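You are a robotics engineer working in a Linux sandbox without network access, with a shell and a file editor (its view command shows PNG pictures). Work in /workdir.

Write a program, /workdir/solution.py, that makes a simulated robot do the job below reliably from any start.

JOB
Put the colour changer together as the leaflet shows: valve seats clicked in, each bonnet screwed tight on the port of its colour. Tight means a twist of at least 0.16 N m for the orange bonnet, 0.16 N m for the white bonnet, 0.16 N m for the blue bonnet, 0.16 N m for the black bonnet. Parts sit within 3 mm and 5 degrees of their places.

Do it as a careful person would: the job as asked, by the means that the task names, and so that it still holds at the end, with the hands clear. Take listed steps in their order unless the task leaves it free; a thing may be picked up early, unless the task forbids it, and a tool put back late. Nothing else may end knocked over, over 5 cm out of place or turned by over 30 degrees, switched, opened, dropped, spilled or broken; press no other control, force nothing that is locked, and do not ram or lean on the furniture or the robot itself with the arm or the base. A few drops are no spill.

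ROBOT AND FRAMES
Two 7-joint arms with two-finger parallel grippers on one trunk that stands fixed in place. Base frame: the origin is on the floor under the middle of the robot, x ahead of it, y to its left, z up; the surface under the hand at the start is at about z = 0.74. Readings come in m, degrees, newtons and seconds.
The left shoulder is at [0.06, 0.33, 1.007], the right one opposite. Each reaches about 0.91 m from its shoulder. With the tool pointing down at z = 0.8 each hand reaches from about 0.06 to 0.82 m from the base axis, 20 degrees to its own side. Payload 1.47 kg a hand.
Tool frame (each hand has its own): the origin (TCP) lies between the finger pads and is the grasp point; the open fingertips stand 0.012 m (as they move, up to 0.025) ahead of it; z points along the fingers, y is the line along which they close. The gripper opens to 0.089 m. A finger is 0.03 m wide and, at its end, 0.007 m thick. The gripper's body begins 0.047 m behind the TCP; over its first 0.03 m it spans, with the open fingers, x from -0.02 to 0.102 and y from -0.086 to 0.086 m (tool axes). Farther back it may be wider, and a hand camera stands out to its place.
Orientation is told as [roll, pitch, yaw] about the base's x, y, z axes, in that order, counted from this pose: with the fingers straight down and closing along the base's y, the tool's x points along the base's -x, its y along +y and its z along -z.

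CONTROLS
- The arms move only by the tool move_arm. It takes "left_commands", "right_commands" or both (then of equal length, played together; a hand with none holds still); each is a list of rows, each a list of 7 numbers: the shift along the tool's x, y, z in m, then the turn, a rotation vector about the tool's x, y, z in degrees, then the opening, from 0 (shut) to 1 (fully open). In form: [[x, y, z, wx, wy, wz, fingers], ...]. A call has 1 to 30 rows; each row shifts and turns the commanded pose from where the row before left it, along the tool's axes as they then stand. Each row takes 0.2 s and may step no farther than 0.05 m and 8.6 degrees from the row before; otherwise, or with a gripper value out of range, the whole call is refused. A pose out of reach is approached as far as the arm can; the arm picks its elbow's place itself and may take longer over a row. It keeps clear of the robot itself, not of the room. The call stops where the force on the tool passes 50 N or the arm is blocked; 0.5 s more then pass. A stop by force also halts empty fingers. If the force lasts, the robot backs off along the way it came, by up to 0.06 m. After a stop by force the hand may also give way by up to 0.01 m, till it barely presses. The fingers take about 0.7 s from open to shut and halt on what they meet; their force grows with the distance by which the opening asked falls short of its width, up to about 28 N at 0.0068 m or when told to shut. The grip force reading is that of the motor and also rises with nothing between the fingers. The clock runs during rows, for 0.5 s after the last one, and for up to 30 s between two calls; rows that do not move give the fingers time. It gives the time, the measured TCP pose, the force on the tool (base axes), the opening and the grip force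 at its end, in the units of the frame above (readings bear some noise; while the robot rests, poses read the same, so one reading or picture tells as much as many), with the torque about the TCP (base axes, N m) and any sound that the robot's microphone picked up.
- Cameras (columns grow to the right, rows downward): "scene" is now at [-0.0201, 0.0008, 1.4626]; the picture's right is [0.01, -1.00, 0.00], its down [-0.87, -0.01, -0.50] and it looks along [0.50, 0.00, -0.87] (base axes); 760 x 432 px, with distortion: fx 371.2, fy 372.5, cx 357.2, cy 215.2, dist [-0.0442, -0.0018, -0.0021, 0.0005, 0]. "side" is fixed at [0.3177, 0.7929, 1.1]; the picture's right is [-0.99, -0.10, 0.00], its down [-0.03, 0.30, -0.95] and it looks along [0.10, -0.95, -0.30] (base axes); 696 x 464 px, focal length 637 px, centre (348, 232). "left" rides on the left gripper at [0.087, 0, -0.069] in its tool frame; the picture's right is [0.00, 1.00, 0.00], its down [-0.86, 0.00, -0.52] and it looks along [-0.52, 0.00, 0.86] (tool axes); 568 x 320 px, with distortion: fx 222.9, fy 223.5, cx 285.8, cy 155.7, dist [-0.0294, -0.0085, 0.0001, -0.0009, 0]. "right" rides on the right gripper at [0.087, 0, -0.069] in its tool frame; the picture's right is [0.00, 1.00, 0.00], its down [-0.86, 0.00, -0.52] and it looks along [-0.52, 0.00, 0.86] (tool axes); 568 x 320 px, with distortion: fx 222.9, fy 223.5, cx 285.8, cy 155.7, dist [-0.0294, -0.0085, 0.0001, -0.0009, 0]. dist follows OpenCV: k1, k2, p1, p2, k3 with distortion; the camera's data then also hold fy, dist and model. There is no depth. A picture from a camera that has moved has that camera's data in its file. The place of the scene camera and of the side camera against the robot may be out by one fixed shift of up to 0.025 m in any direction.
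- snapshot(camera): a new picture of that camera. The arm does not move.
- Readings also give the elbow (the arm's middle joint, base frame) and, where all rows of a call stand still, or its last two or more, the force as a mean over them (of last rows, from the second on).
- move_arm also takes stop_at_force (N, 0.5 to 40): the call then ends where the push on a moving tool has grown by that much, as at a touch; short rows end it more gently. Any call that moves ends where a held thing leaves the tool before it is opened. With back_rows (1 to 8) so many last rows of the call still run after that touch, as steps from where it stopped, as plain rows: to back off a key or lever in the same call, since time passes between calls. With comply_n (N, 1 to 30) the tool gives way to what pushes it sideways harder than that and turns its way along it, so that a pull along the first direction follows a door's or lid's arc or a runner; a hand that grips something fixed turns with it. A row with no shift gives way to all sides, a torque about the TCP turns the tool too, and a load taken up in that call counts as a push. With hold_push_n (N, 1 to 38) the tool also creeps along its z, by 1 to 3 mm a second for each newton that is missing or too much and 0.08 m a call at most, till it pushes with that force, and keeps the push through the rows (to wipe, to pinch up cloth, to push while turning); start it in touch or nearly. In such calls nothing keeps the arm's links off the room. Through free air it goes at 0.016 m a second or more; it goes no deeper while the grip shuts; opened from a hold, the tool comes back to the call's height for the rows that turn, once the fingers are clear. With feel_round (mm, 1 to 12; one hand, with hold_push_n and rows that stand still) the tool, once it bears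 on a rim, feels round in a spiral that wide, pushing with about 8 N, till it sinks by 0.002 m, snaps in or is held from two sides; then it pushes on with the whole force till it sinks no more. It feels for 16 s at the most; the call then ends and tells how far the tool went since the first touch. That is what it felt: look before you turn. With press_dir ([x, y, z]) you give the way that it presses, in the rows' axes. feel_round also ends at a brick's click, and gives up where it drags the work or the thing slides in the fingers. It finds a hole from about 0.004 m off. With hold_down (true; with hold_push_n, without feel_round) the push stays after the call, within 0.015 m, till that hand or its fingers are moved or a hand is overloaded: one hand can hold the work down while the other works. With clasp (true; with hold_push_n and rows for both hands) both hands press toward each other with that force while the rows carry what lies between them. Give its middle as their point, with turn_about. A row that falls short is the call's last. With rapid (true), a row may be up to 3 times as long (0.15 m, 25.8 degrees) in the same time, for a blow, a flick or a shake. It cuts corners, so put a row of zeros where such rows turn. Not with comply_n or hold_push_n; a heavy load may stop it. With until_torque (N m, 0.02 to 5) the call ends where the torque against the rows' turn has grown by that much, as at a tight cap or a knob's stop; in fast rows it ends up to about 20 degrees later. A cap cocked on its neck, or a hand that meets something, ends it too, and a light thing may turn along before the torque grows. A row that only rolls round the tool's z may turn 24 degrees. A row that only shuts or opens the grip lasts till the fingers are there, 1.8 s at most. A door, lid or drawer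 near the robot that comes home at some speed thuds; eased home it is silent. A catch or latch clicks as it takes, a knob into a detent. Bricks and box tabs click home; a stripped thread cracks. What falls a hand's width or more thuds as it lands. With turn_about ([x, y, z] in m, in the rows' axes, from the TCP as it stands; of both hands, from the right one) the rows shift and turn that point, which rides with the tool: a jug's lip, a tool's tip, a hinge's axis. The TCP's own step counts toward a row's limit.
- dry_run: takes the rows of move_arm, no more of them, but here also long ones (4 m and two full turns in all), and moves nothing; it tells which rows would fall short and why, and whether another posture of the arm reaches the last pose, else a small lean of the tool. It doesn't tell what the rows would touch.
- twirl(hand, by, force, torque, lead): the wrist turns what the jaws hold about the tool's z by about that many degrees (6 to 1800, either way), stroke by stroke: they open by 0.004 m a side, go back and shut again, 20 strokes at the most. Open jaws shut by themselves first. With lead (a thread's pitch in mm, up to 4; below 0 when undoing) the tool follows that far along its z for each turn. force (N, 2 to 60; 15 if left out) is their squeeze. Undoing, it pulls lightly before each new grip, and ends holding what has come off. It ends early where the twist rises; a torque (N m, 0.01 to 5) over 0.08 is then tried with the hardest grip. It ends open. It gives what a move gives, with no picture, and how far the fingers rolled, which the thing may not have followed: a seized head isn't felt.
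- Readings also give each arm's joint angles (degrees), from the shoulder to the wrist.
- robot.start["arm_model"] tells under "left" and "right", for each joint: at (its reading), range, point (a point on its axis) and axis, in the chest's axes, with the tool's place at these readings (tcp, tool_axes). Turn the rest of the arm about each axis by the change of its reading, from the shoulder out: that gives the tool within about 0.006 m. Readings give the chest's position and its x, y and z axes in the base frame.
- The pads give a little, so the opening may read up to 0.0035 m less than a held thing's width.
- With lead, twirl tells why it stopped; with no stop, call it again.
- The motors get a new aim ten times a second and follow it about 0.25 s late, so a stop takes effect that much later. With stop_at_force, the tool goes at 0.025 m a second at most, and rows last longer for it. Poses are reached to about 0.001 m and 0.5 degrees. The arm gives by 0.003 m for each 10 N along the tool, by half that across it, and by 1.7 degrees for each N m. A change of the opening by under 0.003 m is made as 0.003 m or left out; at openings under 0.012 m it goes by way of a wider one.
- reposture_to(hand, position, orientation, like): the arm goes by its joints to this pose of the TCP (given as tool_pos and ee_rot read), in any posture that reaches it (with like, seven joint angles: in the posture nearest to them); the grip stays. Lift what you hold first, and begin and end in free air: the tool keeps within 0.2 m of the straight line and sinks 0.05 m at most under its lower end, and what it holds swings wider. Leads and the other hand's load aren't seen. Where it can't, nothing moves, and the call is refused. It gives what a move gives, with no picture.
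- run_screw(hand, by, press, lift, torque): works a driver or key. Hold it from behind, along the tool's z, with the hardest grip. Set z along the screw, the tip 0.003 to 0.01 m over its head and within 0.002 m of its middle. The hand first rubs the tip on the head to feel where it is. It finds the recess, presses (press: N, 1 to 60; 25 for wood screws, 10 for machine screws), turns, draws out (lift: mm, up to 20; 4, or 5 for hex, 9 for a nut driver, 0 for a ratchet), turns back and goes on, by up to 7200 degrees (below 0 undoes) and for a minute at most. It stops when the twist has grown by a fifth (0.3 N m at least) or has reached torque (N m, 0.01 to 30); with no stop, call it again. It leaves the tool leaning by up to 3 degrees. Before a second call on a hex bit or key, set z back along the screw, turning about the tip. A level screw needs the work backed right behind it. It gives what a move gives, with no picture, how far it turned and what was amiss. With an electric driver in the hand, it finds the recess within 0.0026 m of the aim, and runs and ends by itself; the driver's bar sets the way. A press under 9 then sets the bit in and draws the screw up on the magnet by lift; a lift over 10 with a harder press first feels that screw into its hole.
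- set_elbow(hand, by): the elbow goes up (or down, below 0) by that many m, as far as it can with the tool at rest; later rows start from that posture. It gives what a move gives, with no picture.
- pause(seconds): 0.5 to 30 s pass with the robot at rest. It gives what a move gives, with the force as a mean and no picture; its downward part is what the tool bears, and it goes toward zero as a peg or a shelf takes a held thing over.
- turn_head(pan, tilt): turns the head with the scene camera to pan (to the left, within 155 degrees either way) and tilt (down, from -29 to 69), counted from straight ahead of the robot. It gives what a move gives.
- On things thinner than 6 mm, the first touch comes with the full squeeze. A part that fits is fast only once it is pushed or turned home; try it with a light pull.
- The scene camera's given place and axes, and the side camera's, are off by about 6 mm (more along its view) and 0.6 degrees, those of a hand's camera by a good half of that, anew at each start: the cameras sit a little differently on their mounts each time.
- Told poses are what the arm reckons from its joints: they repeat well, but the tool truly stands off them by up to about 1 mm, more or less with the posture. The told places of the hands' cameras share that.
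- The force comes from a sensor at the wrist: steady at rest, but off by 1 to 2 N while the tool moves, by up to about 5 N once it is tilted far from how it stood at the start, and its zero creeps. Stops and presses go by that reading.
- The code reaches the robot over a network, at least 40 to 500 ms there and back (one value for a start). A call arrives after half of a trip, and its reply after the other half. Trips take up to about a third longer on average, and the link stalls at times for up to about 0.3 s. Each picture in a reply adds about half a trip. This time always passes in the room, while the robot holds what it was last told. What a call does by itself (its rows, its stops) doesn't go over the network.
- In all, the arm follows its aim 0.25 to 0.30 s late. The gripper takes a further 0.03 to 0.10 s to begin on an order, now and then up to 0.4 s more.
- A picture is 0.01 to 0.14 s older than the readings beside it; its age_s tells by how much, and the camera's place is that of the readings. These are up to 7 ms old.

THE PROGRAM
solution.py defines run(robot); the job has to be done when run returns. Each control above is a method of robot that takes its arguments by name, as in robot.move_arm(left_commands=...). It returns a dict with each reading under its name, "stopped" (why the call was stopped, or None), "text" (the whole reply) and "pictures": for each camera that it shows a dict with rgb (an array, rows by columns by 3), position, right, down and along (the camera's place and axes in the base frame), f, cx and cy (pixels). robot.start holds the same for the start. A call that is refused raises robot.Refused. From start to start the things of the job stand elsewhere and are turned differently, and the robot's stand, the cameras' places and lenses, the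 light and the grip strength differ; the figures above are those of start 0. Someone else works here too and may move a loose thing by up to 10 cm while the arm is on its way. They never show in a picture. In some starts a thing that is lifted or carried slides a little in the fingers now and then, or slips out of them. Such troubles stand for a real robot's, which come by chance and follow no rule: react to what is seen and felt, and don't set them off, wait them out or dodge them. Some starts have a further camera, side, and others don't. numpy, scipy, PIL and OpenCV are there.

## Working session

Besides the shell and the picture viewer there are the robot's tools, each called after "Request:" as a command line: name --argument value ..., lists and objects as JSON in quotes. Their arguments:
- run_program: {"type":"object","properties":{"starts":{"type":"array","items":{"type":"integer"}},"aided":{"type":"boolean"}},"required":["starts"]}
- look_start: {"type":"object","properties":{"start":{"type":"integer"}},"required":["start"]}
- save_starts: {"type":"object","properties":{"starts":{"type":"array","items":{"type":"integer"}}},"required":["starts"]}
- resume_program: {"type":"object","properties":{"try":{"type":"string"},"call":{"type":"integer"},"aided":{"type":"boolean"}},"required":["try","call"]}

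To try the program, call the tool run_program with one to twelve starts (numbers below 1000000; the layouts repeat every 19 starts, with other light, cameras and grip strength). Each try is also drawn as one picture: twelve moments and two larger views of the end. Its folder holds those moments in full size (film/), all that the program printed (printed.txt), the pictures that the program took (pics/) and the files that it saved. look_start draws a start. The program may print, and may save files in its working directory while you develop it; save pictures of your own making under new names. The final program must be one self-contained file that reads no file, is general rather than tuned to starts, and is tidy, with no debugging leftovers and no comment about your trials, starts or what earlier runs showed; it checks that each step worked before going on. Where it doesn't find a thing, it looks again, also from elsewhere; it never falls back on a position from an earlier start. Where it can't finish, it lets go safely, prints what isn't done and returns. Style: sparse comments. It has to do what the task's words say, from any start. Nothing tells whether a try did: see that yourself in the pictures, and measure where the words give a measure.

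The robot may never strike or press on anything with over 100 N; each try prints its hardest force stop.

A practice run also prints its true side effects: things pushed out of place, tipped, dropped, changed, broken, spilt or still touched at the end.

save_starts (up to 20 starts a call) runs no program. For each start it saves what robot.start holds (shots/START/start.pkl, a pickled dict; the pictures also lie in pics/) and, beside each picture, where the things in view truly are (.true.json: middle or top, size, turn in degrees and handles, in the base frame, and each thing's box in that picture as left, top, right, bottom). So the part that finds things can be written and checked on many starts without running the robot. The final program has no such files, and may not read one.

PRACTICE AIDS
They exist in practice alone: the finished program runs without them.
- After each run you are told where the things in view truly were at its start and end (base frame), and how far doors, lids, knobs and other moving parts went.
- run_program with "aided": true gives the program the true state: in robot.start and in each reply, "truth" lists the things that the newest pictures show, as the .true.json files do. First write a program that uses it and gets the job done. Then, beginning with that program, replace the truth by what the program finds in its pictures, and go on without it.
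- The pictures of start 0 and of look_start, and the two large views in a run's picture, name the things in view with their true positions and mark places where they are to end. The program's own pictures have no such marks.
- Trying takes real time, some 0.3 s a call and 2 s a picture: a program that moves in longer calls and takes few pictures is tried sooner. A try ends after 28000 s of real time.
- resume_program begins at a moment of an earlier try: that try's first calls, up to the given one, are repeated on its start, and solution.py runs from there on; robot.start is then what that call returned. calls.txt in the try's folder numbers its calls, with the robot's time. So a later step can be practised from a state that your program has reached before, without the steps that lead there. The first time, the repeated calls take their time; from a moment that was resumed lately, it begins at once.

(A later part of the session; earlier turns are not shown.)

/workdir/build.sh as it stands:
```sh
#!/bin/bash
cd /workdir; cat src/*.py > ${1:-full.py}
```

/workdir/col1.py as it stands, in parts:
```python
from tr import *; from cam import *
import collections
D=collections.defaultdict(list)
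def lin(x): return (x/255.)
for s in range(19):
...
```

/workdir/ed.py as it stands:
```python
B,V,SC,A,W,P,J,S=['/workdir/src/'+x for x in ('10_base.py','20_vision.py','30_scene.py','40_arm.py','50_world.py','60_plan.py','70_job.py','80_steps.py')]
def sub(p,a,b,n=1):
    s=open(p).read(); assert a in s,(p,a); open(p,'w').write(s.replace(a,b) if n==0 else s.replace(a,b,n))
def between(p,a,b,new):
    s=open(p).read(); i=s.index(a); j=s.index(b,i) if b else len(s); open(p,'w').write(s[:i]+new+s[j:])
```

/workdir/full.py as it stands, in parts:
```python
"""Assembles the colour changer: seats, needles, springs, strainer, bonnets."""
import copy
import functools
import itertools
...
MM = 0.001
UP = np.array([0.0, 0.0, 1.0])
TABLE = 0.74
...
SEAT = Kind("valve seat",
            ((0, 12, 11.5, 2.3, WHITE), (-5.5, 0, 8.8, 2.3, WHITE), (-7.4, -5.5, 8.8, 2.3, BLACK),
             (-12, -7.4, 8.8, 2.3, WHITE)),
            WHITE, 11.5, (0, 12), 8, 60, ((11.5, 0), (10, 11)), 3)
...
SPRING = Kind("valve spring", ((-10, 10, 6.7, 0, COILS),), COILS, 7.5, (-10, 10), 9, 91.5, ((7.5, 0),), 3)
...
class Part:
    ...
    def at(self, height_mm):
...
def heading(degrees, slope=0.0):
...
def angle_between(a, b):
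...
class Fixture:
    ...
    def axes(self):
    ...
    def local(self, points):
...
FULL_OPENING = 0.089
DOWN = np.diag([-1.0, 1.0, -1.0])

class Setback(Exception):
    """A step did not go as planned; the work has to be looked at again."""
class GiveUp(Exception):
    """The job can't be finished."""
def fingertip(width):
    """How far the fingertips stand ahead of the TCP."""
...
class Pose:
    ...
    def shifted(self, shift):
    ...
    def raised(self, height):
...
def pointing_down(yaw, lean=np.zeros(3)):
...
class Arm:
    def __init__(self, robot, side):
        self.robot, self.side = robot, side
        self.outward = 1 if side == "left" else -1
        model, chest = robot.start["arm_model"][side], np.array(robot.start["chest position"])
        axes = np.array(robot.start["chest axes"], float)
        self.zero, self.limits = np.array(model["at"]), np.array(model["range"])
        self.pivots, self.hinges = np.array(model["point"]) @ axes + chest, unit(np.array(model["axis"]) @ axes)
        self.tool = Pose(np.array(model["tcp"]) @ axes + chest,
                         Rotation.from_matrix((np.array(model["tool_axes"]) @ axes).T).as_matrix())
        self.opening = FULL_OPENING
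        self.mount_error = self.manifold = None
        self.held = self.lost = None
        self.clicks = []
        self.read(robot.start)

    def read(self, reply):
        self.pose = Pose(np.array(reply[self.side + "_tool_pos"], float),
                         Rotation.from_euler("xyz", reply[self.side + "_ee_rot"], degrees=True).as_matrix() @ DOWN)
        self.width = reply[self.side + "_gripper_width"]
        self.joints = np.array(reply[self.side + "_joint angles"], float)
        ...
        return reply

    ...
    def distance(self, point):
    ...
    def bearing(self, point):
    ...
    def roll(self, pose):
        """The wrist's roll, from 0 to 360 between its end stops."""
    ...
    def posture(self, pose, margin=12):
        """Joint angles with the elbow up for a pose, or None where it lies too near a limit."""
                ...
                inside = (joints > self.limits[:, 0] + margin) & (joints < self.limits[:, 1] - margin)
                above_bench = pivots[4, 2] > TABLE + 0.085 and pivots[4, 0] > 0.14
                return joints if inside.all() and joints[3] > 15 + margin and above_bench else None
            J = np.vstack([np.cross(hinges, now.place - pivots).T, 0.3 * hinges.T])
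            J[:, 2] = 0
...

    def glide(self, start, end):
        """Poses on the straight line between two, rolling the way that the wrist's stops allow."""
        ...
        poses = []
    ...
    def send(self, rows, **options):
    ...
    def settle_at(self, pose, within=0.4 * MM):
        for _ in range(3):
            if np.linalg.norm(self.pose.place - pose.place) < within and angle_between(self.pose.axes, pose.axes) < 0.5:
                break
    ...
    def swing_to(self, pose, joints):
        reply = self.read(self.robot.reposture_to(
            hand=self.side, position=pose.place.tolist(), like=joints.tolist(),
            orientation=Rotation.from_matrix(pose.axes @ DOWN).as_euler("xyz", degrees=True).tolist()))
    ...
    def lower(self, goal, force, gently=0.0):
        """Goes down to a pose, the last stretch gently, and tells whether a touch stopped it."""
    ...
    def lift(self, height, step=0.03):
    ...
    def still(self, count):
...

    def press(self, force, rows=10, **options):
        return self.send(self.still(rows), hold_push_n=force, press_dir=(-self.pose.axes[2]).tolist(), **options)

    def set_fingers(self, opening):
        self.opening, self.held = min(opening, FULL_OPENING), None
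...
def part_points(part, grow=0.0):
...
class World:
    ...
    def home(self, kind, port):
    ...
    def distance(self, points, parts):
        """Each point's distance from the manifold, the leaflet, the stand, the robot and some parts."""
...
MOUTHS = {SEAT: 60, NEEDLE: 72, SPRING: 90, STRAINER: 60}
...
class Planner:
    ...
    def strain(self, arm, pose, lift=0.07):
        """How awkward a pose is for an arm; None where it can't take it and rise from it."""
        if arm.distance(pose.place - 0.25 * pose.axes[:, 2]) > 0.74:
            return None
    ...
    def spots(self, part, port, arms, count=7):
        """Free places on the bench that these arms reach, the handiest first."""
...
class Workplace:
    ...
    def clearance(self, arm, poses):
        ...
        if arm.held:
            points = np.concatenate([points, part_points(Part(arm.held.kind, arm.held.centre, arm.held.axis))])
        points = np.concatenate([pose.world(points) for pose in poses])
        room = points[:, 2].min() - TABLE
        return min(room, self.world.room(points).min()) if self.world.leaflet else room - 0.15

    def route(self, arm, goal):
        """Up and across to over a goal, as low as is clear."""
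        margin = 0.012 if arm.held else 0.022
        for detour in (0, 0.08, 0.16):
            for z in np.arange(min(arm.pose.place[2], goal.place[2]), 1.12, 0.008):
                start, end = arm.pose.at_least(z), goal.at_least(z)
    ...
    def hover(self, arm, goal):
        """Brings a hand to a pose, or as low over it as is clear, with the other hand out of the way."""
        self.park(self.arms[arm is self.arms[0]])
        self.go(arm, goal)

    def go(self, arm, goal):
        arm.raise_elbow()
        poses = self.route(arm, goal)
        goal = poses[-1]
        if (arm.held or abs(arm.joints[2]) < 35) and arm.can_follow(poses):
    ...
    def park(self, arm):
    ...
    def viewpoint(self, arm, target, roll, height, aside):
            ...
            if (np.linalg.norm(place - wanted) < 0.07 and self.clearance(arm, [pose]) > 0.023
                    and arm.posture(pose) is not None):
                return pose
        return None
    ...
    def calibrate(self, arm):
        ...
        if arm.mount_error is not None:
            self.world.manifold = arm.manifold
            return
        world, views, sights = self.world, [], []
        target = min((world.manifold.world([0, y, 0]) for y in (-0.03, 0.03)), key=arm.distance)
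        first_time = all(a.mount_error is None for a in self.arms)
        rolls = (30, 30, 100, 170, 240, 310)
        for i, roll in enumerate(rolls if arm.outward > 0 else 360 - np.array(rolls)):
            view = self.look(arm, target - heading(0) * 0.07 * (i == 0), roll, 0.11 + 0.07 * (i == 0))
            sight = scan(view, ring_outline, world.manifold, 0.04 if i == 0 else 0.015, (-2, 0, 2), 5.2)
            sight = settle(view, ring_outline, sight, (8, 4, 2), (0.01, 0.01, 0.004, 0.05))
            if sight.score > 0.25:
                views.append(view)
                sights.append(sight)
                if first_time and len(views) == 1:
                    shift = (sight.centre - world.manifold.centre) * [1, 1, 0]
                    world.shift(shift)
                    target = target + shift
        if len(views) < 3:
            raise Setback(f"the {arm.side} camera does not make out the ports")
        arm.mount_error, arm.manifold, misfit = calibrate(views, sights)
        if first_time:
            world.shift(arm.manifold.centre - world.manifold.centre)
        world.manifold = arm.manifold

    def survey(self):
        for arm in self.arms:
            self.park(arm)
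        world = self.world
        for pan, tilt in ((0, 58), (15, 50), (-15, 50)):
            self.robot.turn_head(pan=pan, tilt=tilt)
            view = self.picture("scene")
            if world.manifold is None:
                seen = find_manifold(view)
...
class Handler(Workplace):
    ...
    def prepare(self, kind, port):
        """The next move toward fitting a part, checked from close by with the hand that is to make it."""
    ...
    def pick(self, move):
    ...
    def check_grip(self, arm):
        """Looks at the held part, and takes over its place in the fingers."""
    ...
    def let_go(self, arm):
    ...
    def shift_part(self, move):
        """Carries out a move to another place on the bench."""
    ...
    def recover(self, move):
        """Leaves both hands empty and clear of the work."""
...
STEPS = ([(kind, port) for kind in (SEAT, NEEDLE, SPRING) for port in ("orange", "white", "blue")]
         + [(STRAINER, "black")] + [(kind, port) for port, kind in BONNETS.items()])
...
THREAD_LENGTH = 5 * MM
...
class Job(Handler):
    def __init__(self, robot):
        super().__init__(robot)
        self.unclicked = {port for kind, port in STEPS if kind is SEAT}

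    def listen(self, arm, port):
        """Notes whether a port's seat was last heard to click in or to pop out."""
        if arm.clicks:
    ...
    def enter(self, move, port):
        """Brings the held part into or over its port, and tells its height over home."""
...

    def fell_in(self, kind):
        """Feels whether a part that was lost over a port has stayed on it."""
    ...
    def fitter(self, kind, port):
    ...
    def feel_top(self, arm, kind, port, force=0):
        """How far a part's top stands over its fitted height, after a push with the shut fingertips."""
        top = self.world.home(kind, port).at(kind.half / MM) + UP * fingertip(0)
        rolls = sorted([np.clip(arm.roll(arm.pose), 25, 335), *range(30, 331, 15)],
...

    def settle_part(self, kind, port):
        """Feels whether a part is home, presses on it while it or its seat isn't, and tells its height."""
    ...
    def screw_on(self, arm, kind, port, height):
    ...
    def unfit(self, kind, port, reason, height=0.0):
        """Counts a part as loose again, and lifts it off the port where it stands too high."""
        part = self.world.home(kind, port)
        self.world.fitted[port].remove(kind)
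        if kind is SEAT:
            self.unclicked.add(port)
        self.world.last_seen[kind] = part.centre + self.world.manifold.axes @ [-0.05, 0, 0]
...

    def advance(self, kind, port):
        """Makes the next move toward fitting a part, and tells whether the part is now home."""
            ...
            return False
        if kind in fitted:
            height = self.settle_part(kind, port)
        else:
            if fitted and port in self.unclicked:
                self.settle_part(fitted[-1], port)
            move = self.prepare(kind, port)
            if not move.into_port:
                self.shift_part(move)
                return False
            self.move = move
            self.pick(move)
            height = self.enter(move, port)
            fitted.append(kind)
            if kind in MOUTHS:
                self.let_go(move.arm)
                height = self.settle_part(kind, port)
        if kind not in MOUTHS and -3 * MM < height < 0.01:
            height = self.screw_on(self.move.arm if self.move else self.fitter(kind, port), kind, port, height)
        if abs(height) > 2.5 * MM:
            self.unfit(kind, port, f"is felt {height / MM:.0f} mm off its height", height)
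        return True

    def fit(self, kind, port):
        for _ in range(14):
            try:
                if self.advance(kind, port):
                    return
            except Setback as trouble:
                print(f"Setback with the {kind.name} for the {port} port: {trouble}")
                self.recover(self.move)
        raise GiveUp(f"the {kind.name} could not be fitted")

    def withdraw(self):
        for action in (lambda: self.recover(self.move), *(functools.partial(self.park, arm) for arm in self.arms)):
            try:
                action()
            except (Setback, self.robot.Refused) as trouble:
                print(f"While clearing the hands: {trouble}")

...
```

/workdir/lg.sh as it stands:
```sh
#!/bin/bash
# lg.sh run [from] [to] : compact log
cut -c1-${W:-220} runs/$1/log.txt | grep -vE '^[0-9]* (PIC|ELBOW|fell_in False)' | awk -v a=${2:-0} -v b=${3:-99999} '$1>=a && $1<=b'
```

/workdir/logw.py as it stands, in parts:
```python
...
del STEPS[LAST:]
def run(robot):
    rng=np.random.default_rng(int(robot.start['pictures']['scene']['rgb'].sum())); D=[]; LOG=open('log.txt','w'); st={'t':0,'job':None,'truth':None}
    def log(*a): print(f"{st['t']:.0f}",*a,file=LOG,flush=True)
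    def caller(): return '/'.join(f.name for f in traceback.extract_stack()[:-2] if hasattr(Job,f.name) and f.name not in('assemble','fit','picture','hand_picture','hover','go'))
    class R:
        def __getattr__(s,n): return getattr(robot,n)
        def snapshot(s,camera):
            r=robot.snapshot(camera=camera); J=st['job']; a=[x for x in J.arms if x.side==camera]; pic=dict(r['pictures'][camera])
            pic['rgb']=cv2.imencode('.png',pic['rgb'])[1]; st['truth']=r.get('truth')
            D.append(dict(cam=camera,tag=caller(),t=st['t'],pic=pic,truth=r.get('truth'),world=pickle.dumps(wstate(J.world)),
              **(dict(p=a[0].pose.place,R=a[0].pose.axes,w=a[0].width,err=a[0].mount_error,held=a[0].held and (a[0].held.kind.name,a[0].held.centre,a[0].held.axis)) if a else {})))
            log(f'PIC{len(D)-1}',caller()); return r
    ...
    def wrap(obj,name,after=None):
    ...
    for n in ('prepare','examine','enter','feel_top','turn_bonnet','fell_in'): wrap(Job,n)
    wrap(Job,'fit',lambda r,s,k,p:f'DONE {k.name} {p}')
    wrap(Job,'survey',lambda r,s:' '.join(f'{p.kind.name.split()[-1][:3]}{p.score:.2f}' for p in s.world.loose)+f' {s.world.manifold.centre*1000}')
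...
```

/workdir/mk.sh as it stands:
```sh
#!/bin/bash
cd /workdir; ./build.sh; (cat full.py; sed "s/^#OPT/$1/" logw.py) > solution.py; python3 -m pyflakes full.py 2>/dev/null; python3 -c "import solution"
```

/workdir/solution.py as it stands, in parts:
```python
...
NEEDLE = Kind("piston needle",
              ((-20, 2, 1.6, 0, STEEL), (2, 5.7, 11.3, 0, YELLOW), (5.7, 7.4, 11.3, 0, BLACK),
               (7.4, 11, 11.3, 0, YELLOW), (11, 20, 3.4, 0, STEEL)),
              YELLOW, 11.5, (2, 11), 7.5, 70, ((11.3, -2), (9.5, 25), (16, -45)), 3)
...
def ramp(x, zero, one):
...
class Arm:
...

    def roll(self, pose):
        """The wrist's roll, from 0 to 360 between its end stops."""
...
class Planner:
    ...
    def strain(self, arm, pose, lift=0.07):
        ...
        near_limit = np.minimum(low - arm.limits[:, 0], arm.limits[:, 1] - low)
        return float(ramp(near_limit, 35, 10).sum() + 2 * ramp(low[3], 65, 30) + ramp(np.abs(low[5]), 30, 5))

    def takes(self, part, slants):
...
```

```bash
cd /workdir; cat > /tmp/e2.py <<'EOF'
import sys; sys.path.insert(0,'/workdir')
from ed import *
# arm
sub(A,'''        self.mount_error = self.manifold = None
''','''        self.mount_error = self.manifold = None
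        self.height_error = 0.0
        self.barred = []        # poses that it failed to reach
''')
sub(A,'''Pose(np.array(reply[self.side + "_tool_pos"], float),
''','''Pose(reply[self.side + "_tool_pos"] - UP * self.height_error,
''')
sub(A,'''position=pose.place.tolist(), like''','''position=pose.raised(self.height_error).place.tolist(), like''')
sub(A,'''                above_bench = pivots[4, 2] > TABLE + 0.085 and pivots[4, 0] > 0.14
                return joints if inside.all() and joints[3] > 15 + margin and above_bench else None
''','''                from_other_arm = np.linalg.norm((pivots[3:] - self.pivots[0] * [1, -1, 1])[:, :2], axis=1).min()
                clear = pivots[4, 2] > TABLE + 0.085 and pivots[4, 0] > 0.14 and from_other_arm > 0.21
                return joints if inside.all() and joints[3] > 15 + margin and clear else None
''')
sub(A,'''    def glide(self''','''    def has_failed_at(self, pose):
        return any(np.linalg.norm((pose.place - p.place)[:2]) < 0.03 and angle_between(pose.axes, p.axes) < 25
                   for p in self.barred)

    def glide(self''')
between(A,'''    def press(self''','''    def set_fingers''','''    def press(self, force, rows, **options):
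        return self.send(rows, hold_push_n=force, press_dir=(-self.pose.axes[2]).tolist(), **options)

    def bear_down(self, force):
        """Presses harder by steps till something clicks, and offsets the sideways push that comes with it."""
        start, unloaded, heard = self.pose.place, self.force, len(self.clicks)
        offset, push = np.zeros(3), 0.0

        def step(to, wanted):
            rows = [[*((wanted - offset) @ self.pose.axes / 4), 0, 0, 0, 0]] * 4
            if self.press(to, rows + self.still(3))["stopped"]:
                raise Setback(f"the {self.side} hand was stopped while pressing")
            return to, wanted

        while push < force and len(self.clicks) == heard:
            needed = (offset + start - self.pose.place + SIDEWAYS_GIVE * (self.force - unloaded)) * [1, 1, 0]
            more = min(push + 6, force)
            push, offset = step(more, needed * more / max(push, 1))
        while push > 3:
            less = max(push - 12, 2)
            push, offset = step(less, offset * less / push)

''')
sub(A,'''DOWN = np.diag''','''SIDEWAYS_GIVE = 0.45 * MM       # for each newton
DOWN = np.diag''')
# planner
sub(P,'''        if arm.distance(pose.place - 0.25 * pose.axes[:, 2]) > 0.74:''','''        if arm.distance(pose.place - 0.25 * pose.axes[:, 2]) > 0.74 or arm.has_failed_at(pose):''')
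# job
sub(J,'''        self.park(self.arms[arm is self.arms[0]])
        self.go(arm, goal)
''','''        self.park(self.arms[arm is self.arms[0]])
        try:
            self.go(arm, goal)
        except Setback:
            arm.barred += [goal] * (arm.lost is None)
            raise
''')
sub(J,'''                    and arm.posture(pose) is not None):
                return pose''','''                    and arm.posture(pose) is not None and not arm.has_failed_at(pose)):
                return pose''')
sub(J,'''            points = np.concatenate([points, part_points(Part(arm.held.kind, arm.held.centre, arm.held.axis))])
        points = np.concatenate([pose.world(points) for pose in poses])
        room = points[:, 2].min() - TABLE
        return min(room, self.world.room(points).min()) if self.world.leaflet else room - 0.15
''','''            points = np.concatenate([points, part_points(Part(arm.held.kind, arm.held.centre, arm.held.axis))])
        points = np.concatenate([pose.world(points) for pose in poses])
        room = points[:, 2].min() - TABLE
        if not self.world.leaflet:
            return room - 0.15
        near_ports = np.linalg.norm((points - self.world.manifold.centre)[:, :2], axis=1) < 0.14
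        beside = np.abs(self.world.manifold.local(points)[:, 0])
        slide = 0.012 * (arm.held is not None) * (near_ports & (beside < 0.04))
        return min(room, self.world.room(np.concatenate([points, points - np.outer(slide, UP)])).min())
''')
sub(J,'''        world.manifold = arm.manifold

''','''        world.manifold = arm.manifold
        self.gauge(arm)

    def touch(self, arm, point, margin=0.0):
        """Lowers the shut fingertips onto a point, and tells how far over it they met something."""
        place = point + UP * fingertip(0)
        rolls = sorted([np.clip(arm.roll(arm.pose), 25, 335), *range(30, 331, 15)],
                       key=lambda r: abs(r - arm.roll(arm.pose)))
        poses = (Pose(place, pointing_down(arm.bearing(place) + roll)) for roll in rolls)
        poses = (p for p in poses if self.planner.room(p.raised(0.004), 0) > margin and arm.posture(p) is not None)
        pose = min(itertools.islice(poses, 6), key=arm.has_failed_at, default=None)
        if pose is None:
            raise Setback(f"the {arm.side} hand has no room to feel there")
        arm.set_fingers(0)
        self.hover(arm, pose.raised(0.045))
        arm.lower(pose.raised(-6 * MM), 3, 0.014)
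        return arm.pose.place[2] - place[2]

    def gauge(self, arm):
        """Touches the bench near the ports to learn how far the arm's told height is off."""
        world = self.world
        for spot in self.planner.spots(world.home(SEAT, "white"), "blue", [arm], 4):
            try:
                error = self.touch(arm, spot, 0.01)
            except Setback:
                continue
            arm.height_error = error * (abs(error) < 4.5 * MM)
            arm.lift(0.05)
            if arm.height_error:
                return

''')
# steps
between(S,'''        for _ in range(3):
            self.check_grip(arm)''','''    def fell_in''','''        for _ in range(3 if kind in MOUTHS else 1):
            self.check_grip(arm)
            goal = arm.held.pose(home, move.put.axes[:, 1])
            self.hover(arm, goal.raised(entry))
            self.feel_way_in(arm, goal, inside, entry, move.short)
            self.listen(arm, port)
            off = arm.pose.place - goal.place
            if kind not in MOUTHS and port in self.unclicked:
                arm.lift(0.075)
                raise Setback(f"the seat of the {port} port popped out")
            if -4 * MM < off[2] < (inside if kind in MOUTHS else 0.028) and np.linalg.norm(off[:2]) < 6.5 * MM:
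                return off[2]
            arm.lift(entry + 0.025 if kind in MOUTHS else 0.075 - off[2])
        raise Setback(f"the {kind.name} does not go into the {port} port")

    def feel_way_in(self, arm, goal, inside, entry, short):
        """Lowers the held part, and searches while it rests on a rim: by pecks where rubbing would lever the seat."""
        pecks = arm.held.kind is SPRING
        way = np.degrees(np.arctan2(*np.cross(goal.axes[:, 1], UP)[1::-1]))
        asides = [0 * UP] + [heading(way + turn) * 3 * MM for turn in (0, 180, 60, 120, 240, 300) if pecks]
        for i, aside in enumerate(asides):
            if i:
                arm.lift(4 * MM)
            arm.lower(goal.shifted(aside).raised(short or -1.5 * MM), 4, entry + 6 * MM - short)
            if arm.pose.place[2] - goal.place[2] < inside:
                return
        for _ in range(0 if pecks else 2):
            before = arm.pose.place - goal.place
            if before[2] < inside or before[2] > 0.04 or np.linalg.norm(before[:2]) > 5 * MM:
                break
            arm.press(8, arm.still(10), feel_round=5)
            if arm.pose.place[2] - goal.place[2] > before[2] - 1.5 * MM:
                break

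''')
between(S,'''        top = self.world.home(kind, port).at(kind.half / MM)''','''    def settle_part''','''        height = self.touch(arm, self.world.home(kind, port).at(kind.half / MM))
        if force and height > -3 * MM:
            before = arm.pose.place[2]
            arm.bear_down(force if height < 8 * MM else 8)
            height += arm.pose.place[2] - before
        self.listen(arm, port)
        arm.lift(0.03)
        return height

''')
sub(S,'''        self.unclicked = {port for kind, port in STEPS if kind is SEAT}
''','''        self.unclicked = {port for kind, port in STEPS if kind is SEAT}
        self.done = set()
        self.checked = None     # the port whose contents were felt since the last setback
''')
sub(S,'''        self.world.fitted[port].remove(kind)
        if kind is SEAT''','''        self.world.fitted[port].remove(kind)
        self.done.discard((kind, port))
        if kind is SEAT''')
between(S,'''        if kind in fitted:
            height = self.settle_part''','''    def withdraw''','''        if kind in fitted:
            height = self.settle_part(kind, port)
        else:
            if fitted and (port in self.unclicked or (kind not in MOUTHS and self.checked != port)):
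                self.expect_home(fitted[-1], port, self.settle_part(fitted[-1], port))
                self.checked = port
            move = self.prepare(kind, port)
            if not move.into_port:
                self.shift_part(move)
                return False
            self.move = move
            self.pick(move)
            height = self.enter(move, port)
            fitted.append(kind)
            if kind in MOUTHS or height > THREAD_LENGTH + 3.5 * MM:
                self.let_go(move.arm)
                height = self.settle_part(kind, port)
        if kind not in MOUTHS and -3 * MM < height < 0.01:
            height = self.screw_on(self.move.arm if self.move else self.fitter(kind, port), kind, port, height)
        self.expect_home(kind, port, height)
        return True

    def assemble(self):
        setbacks, moves = collections.Counter(), collections.Counter()
        while len(self.done) < len(STEPS):
            kind, port = step = next(step for step in STEPS if step not in self.done)
            moves[step] += 1
            if moves[step] > 16:
                raise GiveUp(f"the {kind.name} could not be fitted")
            try:
                if self.advance(kind, port):
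                    self.done.add(step)
            except Setback as trouble:
                print(f"Setback with the {kind.name} for the {port} port: {trouble}")
                self.checked = None
                self.recover(self.move)

'''.replace("setbacks, moves = collections.Counter(), collections.Counter()","moves = collections.Counter()"))
sub(S,'''    def advance(self''','''    def expect_home(self, kind, port, height):
        if abs(height) > 2.5 * MM:
            self.unfit(kind, port, f"is felt {height / MM:.0f} mm off its height", height)

    def advance(self''')
between(S,'''def run(robot)''',None,'''def run(robot):
    job = Job(robot)
    try:
        job.survey()
        job.assemble()
        print("The colour changer is put together.")
    except (GiveUp, Setback, robot.Refused) as trouble:
        left = [f"{kind.name} ({port} port)" for kind, port in STEPS if (kind, port) not in job.done]
        print(f"Stopped: {trouble}. Not done: {', '.join(left)}")
    job.withdraw()
''')
sub(B,'import copy\n','import collections\nimport copy\n')
sub('/workdir/logw.py','''    wrap(Job,'fit',lambda r,s,k,p:f'DONE {k.name} {p}')''','''    wrap(Job,'advance',lambda r,s,k,p:f'DONE {k.name} {p}' if r else ''); wrap(Job,'gauge',lambda r,s,a:f'{a.side} {a.height_error*1000:.1f}')''')
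EOF
python3 /tmp/e2.py; ./mk.sh; python3 t8.py $(seq 0 18) 2>&1 | tail -25 | cut -c1-220
```

```text
0 [ 0.488 -0.04 ] r0(2) r0(1) r0(1) r0(2) r0(2) r0(2) r0(2) l0(3) l0(2) r0(0) r-45(1)r0(0) l70(2)r0(0) l55(1)l0(0) l-45(1)l0(0) 4s worst 0.8
1 [0.638 0.11 ] l0(2) l0(1) l0(1) l0(1) l0(1) l0(1) l0(1) l0(1) l0(1) l0(0) l55(2)l0(0) r55(2)l0(0) l-45(3)l0(0) l55(2)l0(0) 4s worst 0.8
2 [0.538 0.11 ] l0(2) l0(1) r0(2) l0(1) l0(1) l0(1) l0(1) l0(1) l0(1) r0(0) r55(1)l0(1) r-90(4)r55(1)l0(0) l-90(2)r55(1)r0(0) r-45(1)r0(0) 7s worst 1.9
3 [ 0.638 -0.04 ] l0(2) l0(1) l0(1) l0(1) l0(1) r0(2) l0(1) l0(1) r0(1) r0(0) l70(1)l0(0) r-45(1)r0(0) r70(3)r0(0) r55(1)r0(0) 4s worst 0.6
4 [0.638 0.06 ] l0(2) l0(1) l0(1) l0(1) l0(1) l0(1) l0(2) l0(1) l0(1) l0(0) l-45(1)l0(0) l55(1)l0(0) l-45(2)l0(0) l-45(1)l0(0) 4s worst 0.7
5 [0.588 0.01 ] l0(2) l0(1) l0(1) l0(1) l0(1) l0(2) l0(1) l0(1) l0(2) l0(1) l-45(1)l0(0) l-45(1)l0(0) l110(3)l55(1)l0(0) l55(1)l0(0) 5s worst 1.2
6 [0.488 0.01 ] l0(2) l0(1) l0(1) l0(1) l0(1) l0(1) l0(1) l0(2) l0(1) l0(1) r-45(2)r0(0) l70(3)r0(0) l-45(1)l0(0) l90L(3)r-45(1)l0(0) 5s worst 1.1
7 [0.638 0.06 ] l0(2) l0(1) l0(1) l0(1) l0(1) l0(1) l0(1) l0(1) l0(1) l0(0) l70(3)l0(0) l-45(1)l0(0) l55(1)l0(0) l55(1)l0(0) 5s worst 1.2
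8 [ 0.538 -0.04 ] l0(2) l0(1) l0(1) l0(1) l0(1) l0(1) l0(2) l0(1) l0(2) l0(0) l55(2)l0(0) r70(2)r0(0) r55(1)l0(0) r70(1)r0(0) 4s worst 0.7
9 [0.538 0.06 ] l0(3) l0(1) l0(1) l0(1) l0(1) l0(1) l0(1) l0(2) l0(1) l0(0) l55(1)l0(0) l-55(3)l0(0) r55(2)r0(0) r90(1)r70(1)r0(0) 12s worst 7.1
10 [0.638 0.11 ] l0(2) l0(1) l0(1) l0(1) l0(1) l0(1) l0(2) l0(1) l0(1) l0(0) l55(1)l0(0) l70(4)l0(0) l-45(1)l0(0) l55(1)l0(0) 5s worst 0.7
11 [0.488 0.01 ] r0(2) r0(1) r0(2) r0(1) r0(1) r0(2) r0(2) r0(2) r0(2) r0(0) r70(2)r0(0) r55(1)r0(0) l-45(2)l0(0) l-90(2)l-45(1)l0(0) 5s worst 1.3
12 [0.588 0.01 ] l0(2) l0(1) l0(1) l0(1) l0(1) l0(1) l0(1) l0(1) l0(1) l0(0) l-45(1)l0(0) l-45(1)l0(0) l-45(1)l0(0) r-45(2)r0(0) 4s worst 0.5
13 [ 0.538 -0.04 ] l0(2) l0(1) l0(1) l0(1) l0(1) l0(2) l0(2) l0(1) l0(2) l0(0) r70(3)l0(0) r-45(1)r0(0) r70(2)r0(0) r-90(2)r-45(1)r0(0) 6s worst 1.3
14 [0.488 0.01 ] r0(2) r0(1) r0(1) r0(1) r0(1) r0(2) r0(2) r0(2) r0(2) r0(0) l-90(3)r70(2)l0(0) r-45(1)r0(0) r-45(1)r0(0) l70(3)r0(0) 5s worst 1.1
15 [0.588 0.06 ] l0(2) l0(1) l0(1) l0(1) l0(1) l0(1) l0(1) l0(1) l0(1) l0(0) l-45(1)l0(0) l55(2)l0(0) l55(1)l0(0) l55(2)l0(0) 4s worst 1.0
16 [0.588 0.06 ] l0(2) l0(1) l0(1) l0(1) l0(1) l0(1) l0(1) l0(1) l0(1) l0(0) l70(2)l0(0) l-45(3)l0(0) l-45(1)l0(0) l90(4)l-45(1)l0(0) 6s worst 1.6
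  fail valve seat blue [ 0.239 -0.266  0.752] [0. 0. 1.]
17 [ 0.488 -0.04 ] l0(2) l0(1) X l0(1) l0(1) l0(1) l0(1) l0(1) l0(1) l0(0) l-45(2)l0(1) l55(3)l0(0) l55(2)l0(0) r70(3)r0(0) 7s worst 2.7
18 [0.588 0.01 ] l0(2) l0(1) l0(1) l0(1) l0(1) l0(1) l0(1) l0(1) l0(1) l0(0) l-45(1)l0(0) r-45(2)r0(0) l-45(1)l0(0) r70(1)r0(0) 4s worst 0.4
```

```bash
cd /workdir; cat > /tmp/e3.py <<'EOF'
import sys; sys.path.insert(0,'/workdir')
from ed import *
sub(A,'''                from_other_arm = np.linalg.norm((pivots[3:] - self.pivots[0] * [1, -1, 1])[:, :2], axis=1).min()
                clear = pivots[4, 2] > TABLE + 0.085 and pivots[4, 0] > 0.14 and from_other_arm > 0.21
''','''                clear = pivots[4, 2] > TABLE + 0.085 and pivots[4, 0] > 0.14 and self.off_other_arm(pivots[3:]) > 0.16
''')
sub(A,'''    def roll(self''','''    def off_other_arm(self, points):
        return np.linalg.norm((points - self.pivots[0] * [1, -1, 1])[:, :2], axis=1).min()

    def roll(self''')
sub(P,'''        return float(ramp(near_limit, 35, 10).sum() + 2 * ramp(low[3], 65, 30) + ramp(np.abs(low[5]), 30, 5))''',
'''        return float(ramp(near_limit, 35, 10).sum() + 2 * ramp(low[3], 65, 30) + ramp(np.abs(low[5]), 30, 5)
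                     + 3 * ramp(arm.off_other_arm(forearm), 0.26, 0.16))''')
EOF
python3 /tmp/e3.py; ./mk.sh; python3 t8.py 17 9 2>&1 | tail -25 | cut -c1-220
cat > test1.py <<'EOF'

def _run(robot):
    job=Job(robot); job.survey()
    # leave the seat unclicked, stack needle and spring, then press
    for kind in (SEAT,NEEDLE,SPRING):
        move=job.prepare(kind,'orange'); job.move=move
        try: job.pick(move)
        except Setback:
            job.recover(move); move=job.prepare(kind,'orange'); job.move=move; job.pick(move)
        job.enter(move,'orange'); job.world.fitted['orange'].append(kind); job.let_go(move.arm)
    print(job.unclicked, job.settle_part(SPRING,'orange'), job.unclicked)
    del STEPS[2:]; del STEPS[0]
    job.assemble()
EOF
cat test1.py >> solution.py
```

```text
17 [ 0.488 -0.04 ] l0(2) l0(1) l0(3) l0(1) l0(1) l0(1) l0(1) l0(1) l0(1) l0(0) l-45(2)l0(1) l55(4)l0(0) l55(2)l0(0) l70(4)l0(0) 5s worst 0.8
9 [0.538 0.06 ] l0(3) l0(1) l0(1) l0(1) l0(1) l0(1) l0(1) l0(2) l0(1) l0(0) l55(1)l0(0) l-55(3)l0(0) r55(2)r0(0) r70(4)r0(0) 5s worst 1.0
```

Request:
run_program --starts '[23,31]' --aided true

```text
start 23: the program ran to its end; ended at 256 s after 160 calls; force stops 0; side effects: none; picture: runs/023_start23/film.png
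truly, at the start (base frame, m): piston needle middle [0.515, -0.067, 0.772], turned 86.0 degrees; valve spring middle [0.467, -0.063, 0.76], turned 86.0 degrees; piston needle middle [0.512, -0.117, 0.772], turned 86.0 degrees; valve spring middle [0.464, -0.113, 0.76], turned 86.0 degrees; piston needle middle [0.508, -0.167, 0.772], turned 86.0 degrees; valve spring middle [0.46, -0.163, 0.76], turned 86.0 degrees; paint strainer middle [0.453, 0.359, 0.766], turned 48.0 degrees; valve seat middle [0.578, 0.392, 0.752], turned -102.0 degrees; valve seat middle [0.486, 0.026, 0.752], turned -96.0 degrees; valve seat middle [0.399, -0.108, 0.752], turned -92.0 degrees; orange bonnet middle [0.648, 0.347, 0.757], turned 65.0 degrees; white bonnet middle [0.465, 0.209, 0.757], turned -123.0 degrees; blue bonnet middle [0.427, 0.02, 0.757], turned 111.0 degrees; black bonnet middle [0.529, 0.094, 0.757], turned 23.0 degrees; needle stand middle [0.488, -0.115, 0.757], turned -94.0 degrees
truly, at the end (base frame, m): piston needle middle [0.638, 0.153, 0.81], turned 114.0 degrees; valve spring middle [0.639, 0.153, 0.832], turned 116.0 degrees; piston needle middle [0.512, -0.117, 0.772], turned 86.0 degrees; valve spring middle [0.464, -0.113, 0.76], turned 86.0 degrees; piston needle middle [0.508, -0.167, 0.772], turned 86.0 degrees; valve spring middle [0.46, -0.163, 0.76], turned 86.0 degrees; paint strainer middle [0.453, 0.359, 0.766], turned 48.0 degrees; valve seat middle [0.638, 0.091, 0.8], turned -130.0 degrees; valve seat middle [0.638, 0.153, 0.8], turned -81.0 degrees; valve seat middle [0.399, -0.108, 0.752], turned -92.0 degrees; orange bonnet middle [0.648, 0.347, 0.757], turned 65.0 degrees; white bonnet middle [0.465, 0.209, 0.757], turned -123.0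 degrees; blue bonnet middle [0.427, 0.02, 0.757], turned 111.0 degrees; black bonnet middle [0.529, 0.094, 0.757], turned 23.0 degrees; leaflet middle [0.831, 0.048, 0.873], turned -88.0 degrees; needle stand middle [0.488, -0.115, 0.757], turned -94.0 degrees
{'white', 'blue'} 0.0009795144893735008 {'white', 'blue'}

start 31: the program ran to its end; ended at 250 s after 146 calls; force stops 0; side effects: none; picture: runs/023_start31/film.png
truly, at the start (base frame, m): piston needle middle [0.447, -0.09, 0.772], turned 90.0 degrees; valve spring middle [0.399, -0.09, 0.76], turned 90.0 degrees; piston needle middle [0.447, -0.14, 0.772], turned 90.0 degrees; valve spring middle [0.399, -0.14, 0.76], turned 90.0 degrees; piston needle middle [0.447, -0.19, 0.772], turned 90.0 degrees; valve spring middle [0.399, -0.19, 0.76], turned 90.0 degrees; paint strainer middle [0.355, -0.158, 0.766], turned 86.0 degrees; valve seat middle [0.404, -0.021, 0.752], turned 171.0 degrees; valve seat middle [0.545, 0.286, 0.752], turned 172.0 degrees; valve seat middle [0.343, -0.108, 0.752], turned 84.0 degrees; orange bonnet middle [0.624, 0.217, 0.757], turned -15.0 degrees; white bonnet middle [0.503, 0.169, 0.757], turned 22.0 degrees; blue bonnet middle [0.451, 0.315, 0.757], turned 67.0 degrees; black bonnet middle [0.542, -0.172, 0.757], turned 127.0 degrees; needle stand middle [0.423, -0.14, 0.757], turned -90.0 degrees; leaflet middle [0.795, 0.048, 0.873], turned -87.0 degrees
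truly, at the end (base frame, m): piston needle middle [0.589, 0.103, 0.81], turned 119.0 degrees; valve spring middle [0.589, 0.103, 0.832], turned 120.0 degrees; piston needle middle [0.447, -0.14, 0.772], turned 90.0 degrees; valve spring middle [0.399, -0.14, 0.76], turned 90.0 degrees; piston needle middle [0.447, -0.19, 0.772], turned 90.0 degrees; valve spring middle [0.399, -0.19, 0.76], turned 90.0 degrees; paint strainer middle [0.355, -0.158, 0.766], turned 86.0 degrees; valve seat middle [0.588, 0.041, 0.8], turned -174.0 degrees; valve seat middle [0.588, 0.103, 0.8], turned 156.0 degrees; valve seat middle [0.343, -0.108, 0.752], turned 84.0 degrees; orange bonnet middle [0.624, 0.217, 0.757], turned -15.0 degrees; white bonnet middle [0.503, 0.169, 0.757], turned 22.0 degrees; blue bonnet middle [0.451, 0.315, 0.757], turned 67.0 degrees; black bonnet middle [0.542, -0.172, 0.757], turned 127.0 degrees; leaflet middle [0.795, 0.048, 0.873], turned -87.0 degrees; needle stand middle [0.423, -0.14, 0.757], turned -90.0 degrees
truly, parts that move: sample box right front ear turns from 90 (shut) to 0 (open) degrees: -0 at the start, -0 to -0 on the way, -0 at the end
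{'white', 'blue'} 0.0005518395677081012 {'white', 'blue'}
```

```bash
cd /workdir; W=170 ./lg.sh 023_start23 | grep -vE "prepare|check_grip"; W=170 ./lg.sh 023_start31 | grep -E "gauge|feel_top|enter|way_in" | head -40
```

```text
12 detect <orange bonnet [644.8 350.  757.5] t90 s0.80 err [-3.2  3.   0.5] tilt 90/90> <black bonnet [527.   97.6 757.5] t90 s0.73 err [-2.   3.6  0.5] tilt 90/90> <blue
12 survey bon0.80 bon0.73 bon0.71 spr0.57 bon0.57 spr0.56 spr0.56 sea0.48 nee0.30 nee0.28 nee0.28 str0.33 sea0.41 sea0.44 [635.4  64.5 788. ]
53   touch l stop_=3 [555.6 264.  766.9] F [0. 0. 0.] tz 0.0 w 0.0  14 :  
55 gauge left 2.7
73   pick l stop_=5 [487.2  25.5 783.5] F [-0.2  0.   0. ] tz 0.0 w 0.0336  
87   feel_way_in l stop_=4 [638.4 152.7 841.8] F [-0.2  0.3 -0.2] tz 0.0 w 0.0224  13 :  
94   feel_way_in l hold_=8 feel_=5 [637.6 153.3 833.8] F [ 1.1  0.2 -0.2] tz 0.0 w 0.0224  10 : it sank    since the first touch=[-0.0015, 0.0004, 0.0002]
94 enter 0.0012
111   pick l stop_=5 [517.2 -68.1 802.5] F [-0.2  0.3  0. ] tz 0.01 w 0.0339  
130   feel_way_in l stop_=4 [639.4 152.2 841.8] F [-1.1  0.7  2.9] tz 0.0 w 0.0227  
130 enter 0.0008
144   pick l stop_=5 [468.8 -65.1 787.8] F [-0.3  0.3 -0.1] tz 0.0 w 0.0256  
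159   feel_way_in l stop_=4 [638.3 156.1 863.4] F [-0.3  0.3  0.5] tz -0.02 w 0.0147  15 :  
159 enter 0.0032
172   touch l stop_=3 [639.4 152.5 870.8] F [-0.4  0.3  0.5] tz 0.0 w 0.0  16 :  
174   feel_top l hold_=6.0 [640.1 152.2 870.6] F [-1.4  1.   6.5] tz 0.0 w 0.0  
177   feel_top l hold_=12.0 [639.8 152.6 870.5] F [-1.4  0.5 11.4] tz 0.0 w 0.0  
179   feel_top l hold_=18.0 [639.1 152.7 870. ] F [-0.8  0.6 18.6] tz 0.0 w 0.0  
181   feel_top l hold_=24.0 [638.9 152.9 869.4] F [-1.9  0.8 23.6] tz -0.01 w 0.0  snap
183   feel_top l hold_=12.0 [639.1 152.8 869.4] F [-0.9  0.5 12.6] tz 0.0 w 0.0  
186   feel_top l hold_=2 [639.  152.8 869.5] F [0.1 0.3 2.6] tz 0.0 w 0.0  
187 feel_top 0.0010
204 examine <valve seat [580.  392.6 751. ] t0 s0.47 err [ 2.   0.6 -1. ] tilt 0/0>
214   pick l stop_=5 [579.5 392.7 782.5] F [-0.3  0.2  0. ] tz 0.0 w 0.0336  
228   feel_way_in l stop_=4 [639.6  91.3 841.6] F [-0.3  0.2 -0.1] tz 0.0 w 0.0216  13 :  
231   feel_way_in l hold_=8 feel_=5 [639.   91.4 832.8] F [-0.3  0.2  1.3] tz 0.0 w 0.0216  10 : it sank    since the first touch=[-0.0007, 0.0002, -0.0088]
231 enter 0.0011
243   touch l stop_=3 [639.9  91.3 840.8] F [-0.3  0.2  0.5] tz 0.0 w 0.0  15 :  
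246   feel_top l hold_=6.0 [640.1  91.2 840.7] F [-1.4  1.2  5.5] tz 0.0 w 0.0  
248   feel_top l hold_=12.0 [640.   91.3 840.6] F [-2.8  1.4 11.8] tz -0.01 w 0.0  
250   feel_top l hold_=18.0 [639.4  91.6 839.6] F [-1.3  0.6 17.2] tz 0.0 w 0.0  snap
252   feel_top l hold_=6.0 [639.6  91.3 839.6] F [-0.2  0.9  6.1] tz -0.03 w 0.0  
254   feel_top l hold_=2 [639.3  91.4 839.7] F [1.4 0.3 2.3] tz 0.0 w 0.0  
256 feel_top 0.0007
256 advance DONE valve seat white
256 END cpu 11.997648215
61 gauge left -0.2
98   feel_way_in l stop_=4 [588.3 103.2 839.8] F [-0.2 -0.4  0.3] tz -0.01 w 0.0211  12 :  
101   feel_way_in l hold_=8 feel_=5 [587.1 103.5 830.9] F [ 0.  -1.3  0.6] tz 0.0 w 0.0211  10 : it sank    since the first touch=[-0.0014, 0.0004, -0.0091]
101 enter 0.0015
134   feel_way_in l stop_=4 [588.4 103.9 840. ] F [-0.2 -0.3  0.4] tz -0.01 w 0.0227  25 :  
134 enter 0.0017
170   feel_way_in l stop_=4 [589.4 102.2 859.4] F [-0.7  0.3  3.5] tz 0.0 w 0.0144  
170 enter 0.0019
183   feel_top l hold_=6.0 [588.7 103.4 867.5] F [-1.1  0.3  6. ] tz 0.01 w 0.0  
186   feel_top l hold_=12.0 [588.2 103.7 867.3] F [-1.2  0.  12. ] tz 0.0 w 0.0  
188   feel_top l hold_=18.0 [588.4 103.7 867.1] F [-1.4  0.4 18.1] tz 0.0 w 0.0  
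191   feel_top l hold_=24.0 [587.3 104.2 866.1] F [-1.9  0.4 24.4] tz -0.02 w 0.0  snap
193   feel_top l hold_=12.0 [587.6 104.1 866.2] F [-0.7  0.5 12.1] tz -0.01 w 0.0  
195   feel_top l hold_=2 [587.9 104.  866.2] F [-0.8  0.4  2.7] tz -0.01 w 0.0  
197 feel_top 0.0006
222   feel_way_in l stop_=4 [588.   41.  830.6] F [ 0.  -0.1  0.6] tz -0.01 w 0.0227  18 :  
222 enter 0.0014
239   feel_top l hold_=6.0 [587.7  41.2 837.4] F [-2.4  1.4  5.7] tz -0.01 w 0.0  
242   feel_top l hold_=12.0 [587.1  41.6 837.2] F [-0.4 -0.3 11.6] tz -0.01 w 0.0  
244   feel_top l hold_=18.0 [587.3  41.5 836.4] F [-2.   1.  18.6] tz 0.02 w 0.0  snap
246   feel_top l hold_=6.0 [587.3  41.3 836.4] F [0.9 0.7 5.5] tz 0.02 w 0.0  
249   feel_top l hold_=2 [587.1  41.3 836.4] F [-0.7  0.7  2.9] tz -0.01 w 0.0  
250 feel_top 0.0003
```

```bash
cd /workdir; ./mk.sh; cat > sm.sh <<'EOF'
#!/bin/bash
# sm.sh runprefix : one-line summaries
for d in runs/$1_start*; do echo -n "${d#runs/}: "; awk '$2=="gauge"{printf "[g %s %s] ",substr($3,1,1),$4} $2=="feel_top"&&$3!~/^[lr]$/{h=$3} $2=="tighten"&&($3=="True"||$3=="False"){tw=$NF; sub(/\]/,"",tw); printf "(%s)",tw} /advance DONE/{printf "%s:%.1f ", substr($5,1,3), h*1000} /END/{printf "T=%s",$1}' $d/log.txt; echo; grep -cE "pop|passed its limit" $d/log.txt | sed 's/^0$//;/^$/d;s/^/   pops or limits: /'; done
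EOF
chmod +x sm.sh
```

```text
(no output)
```

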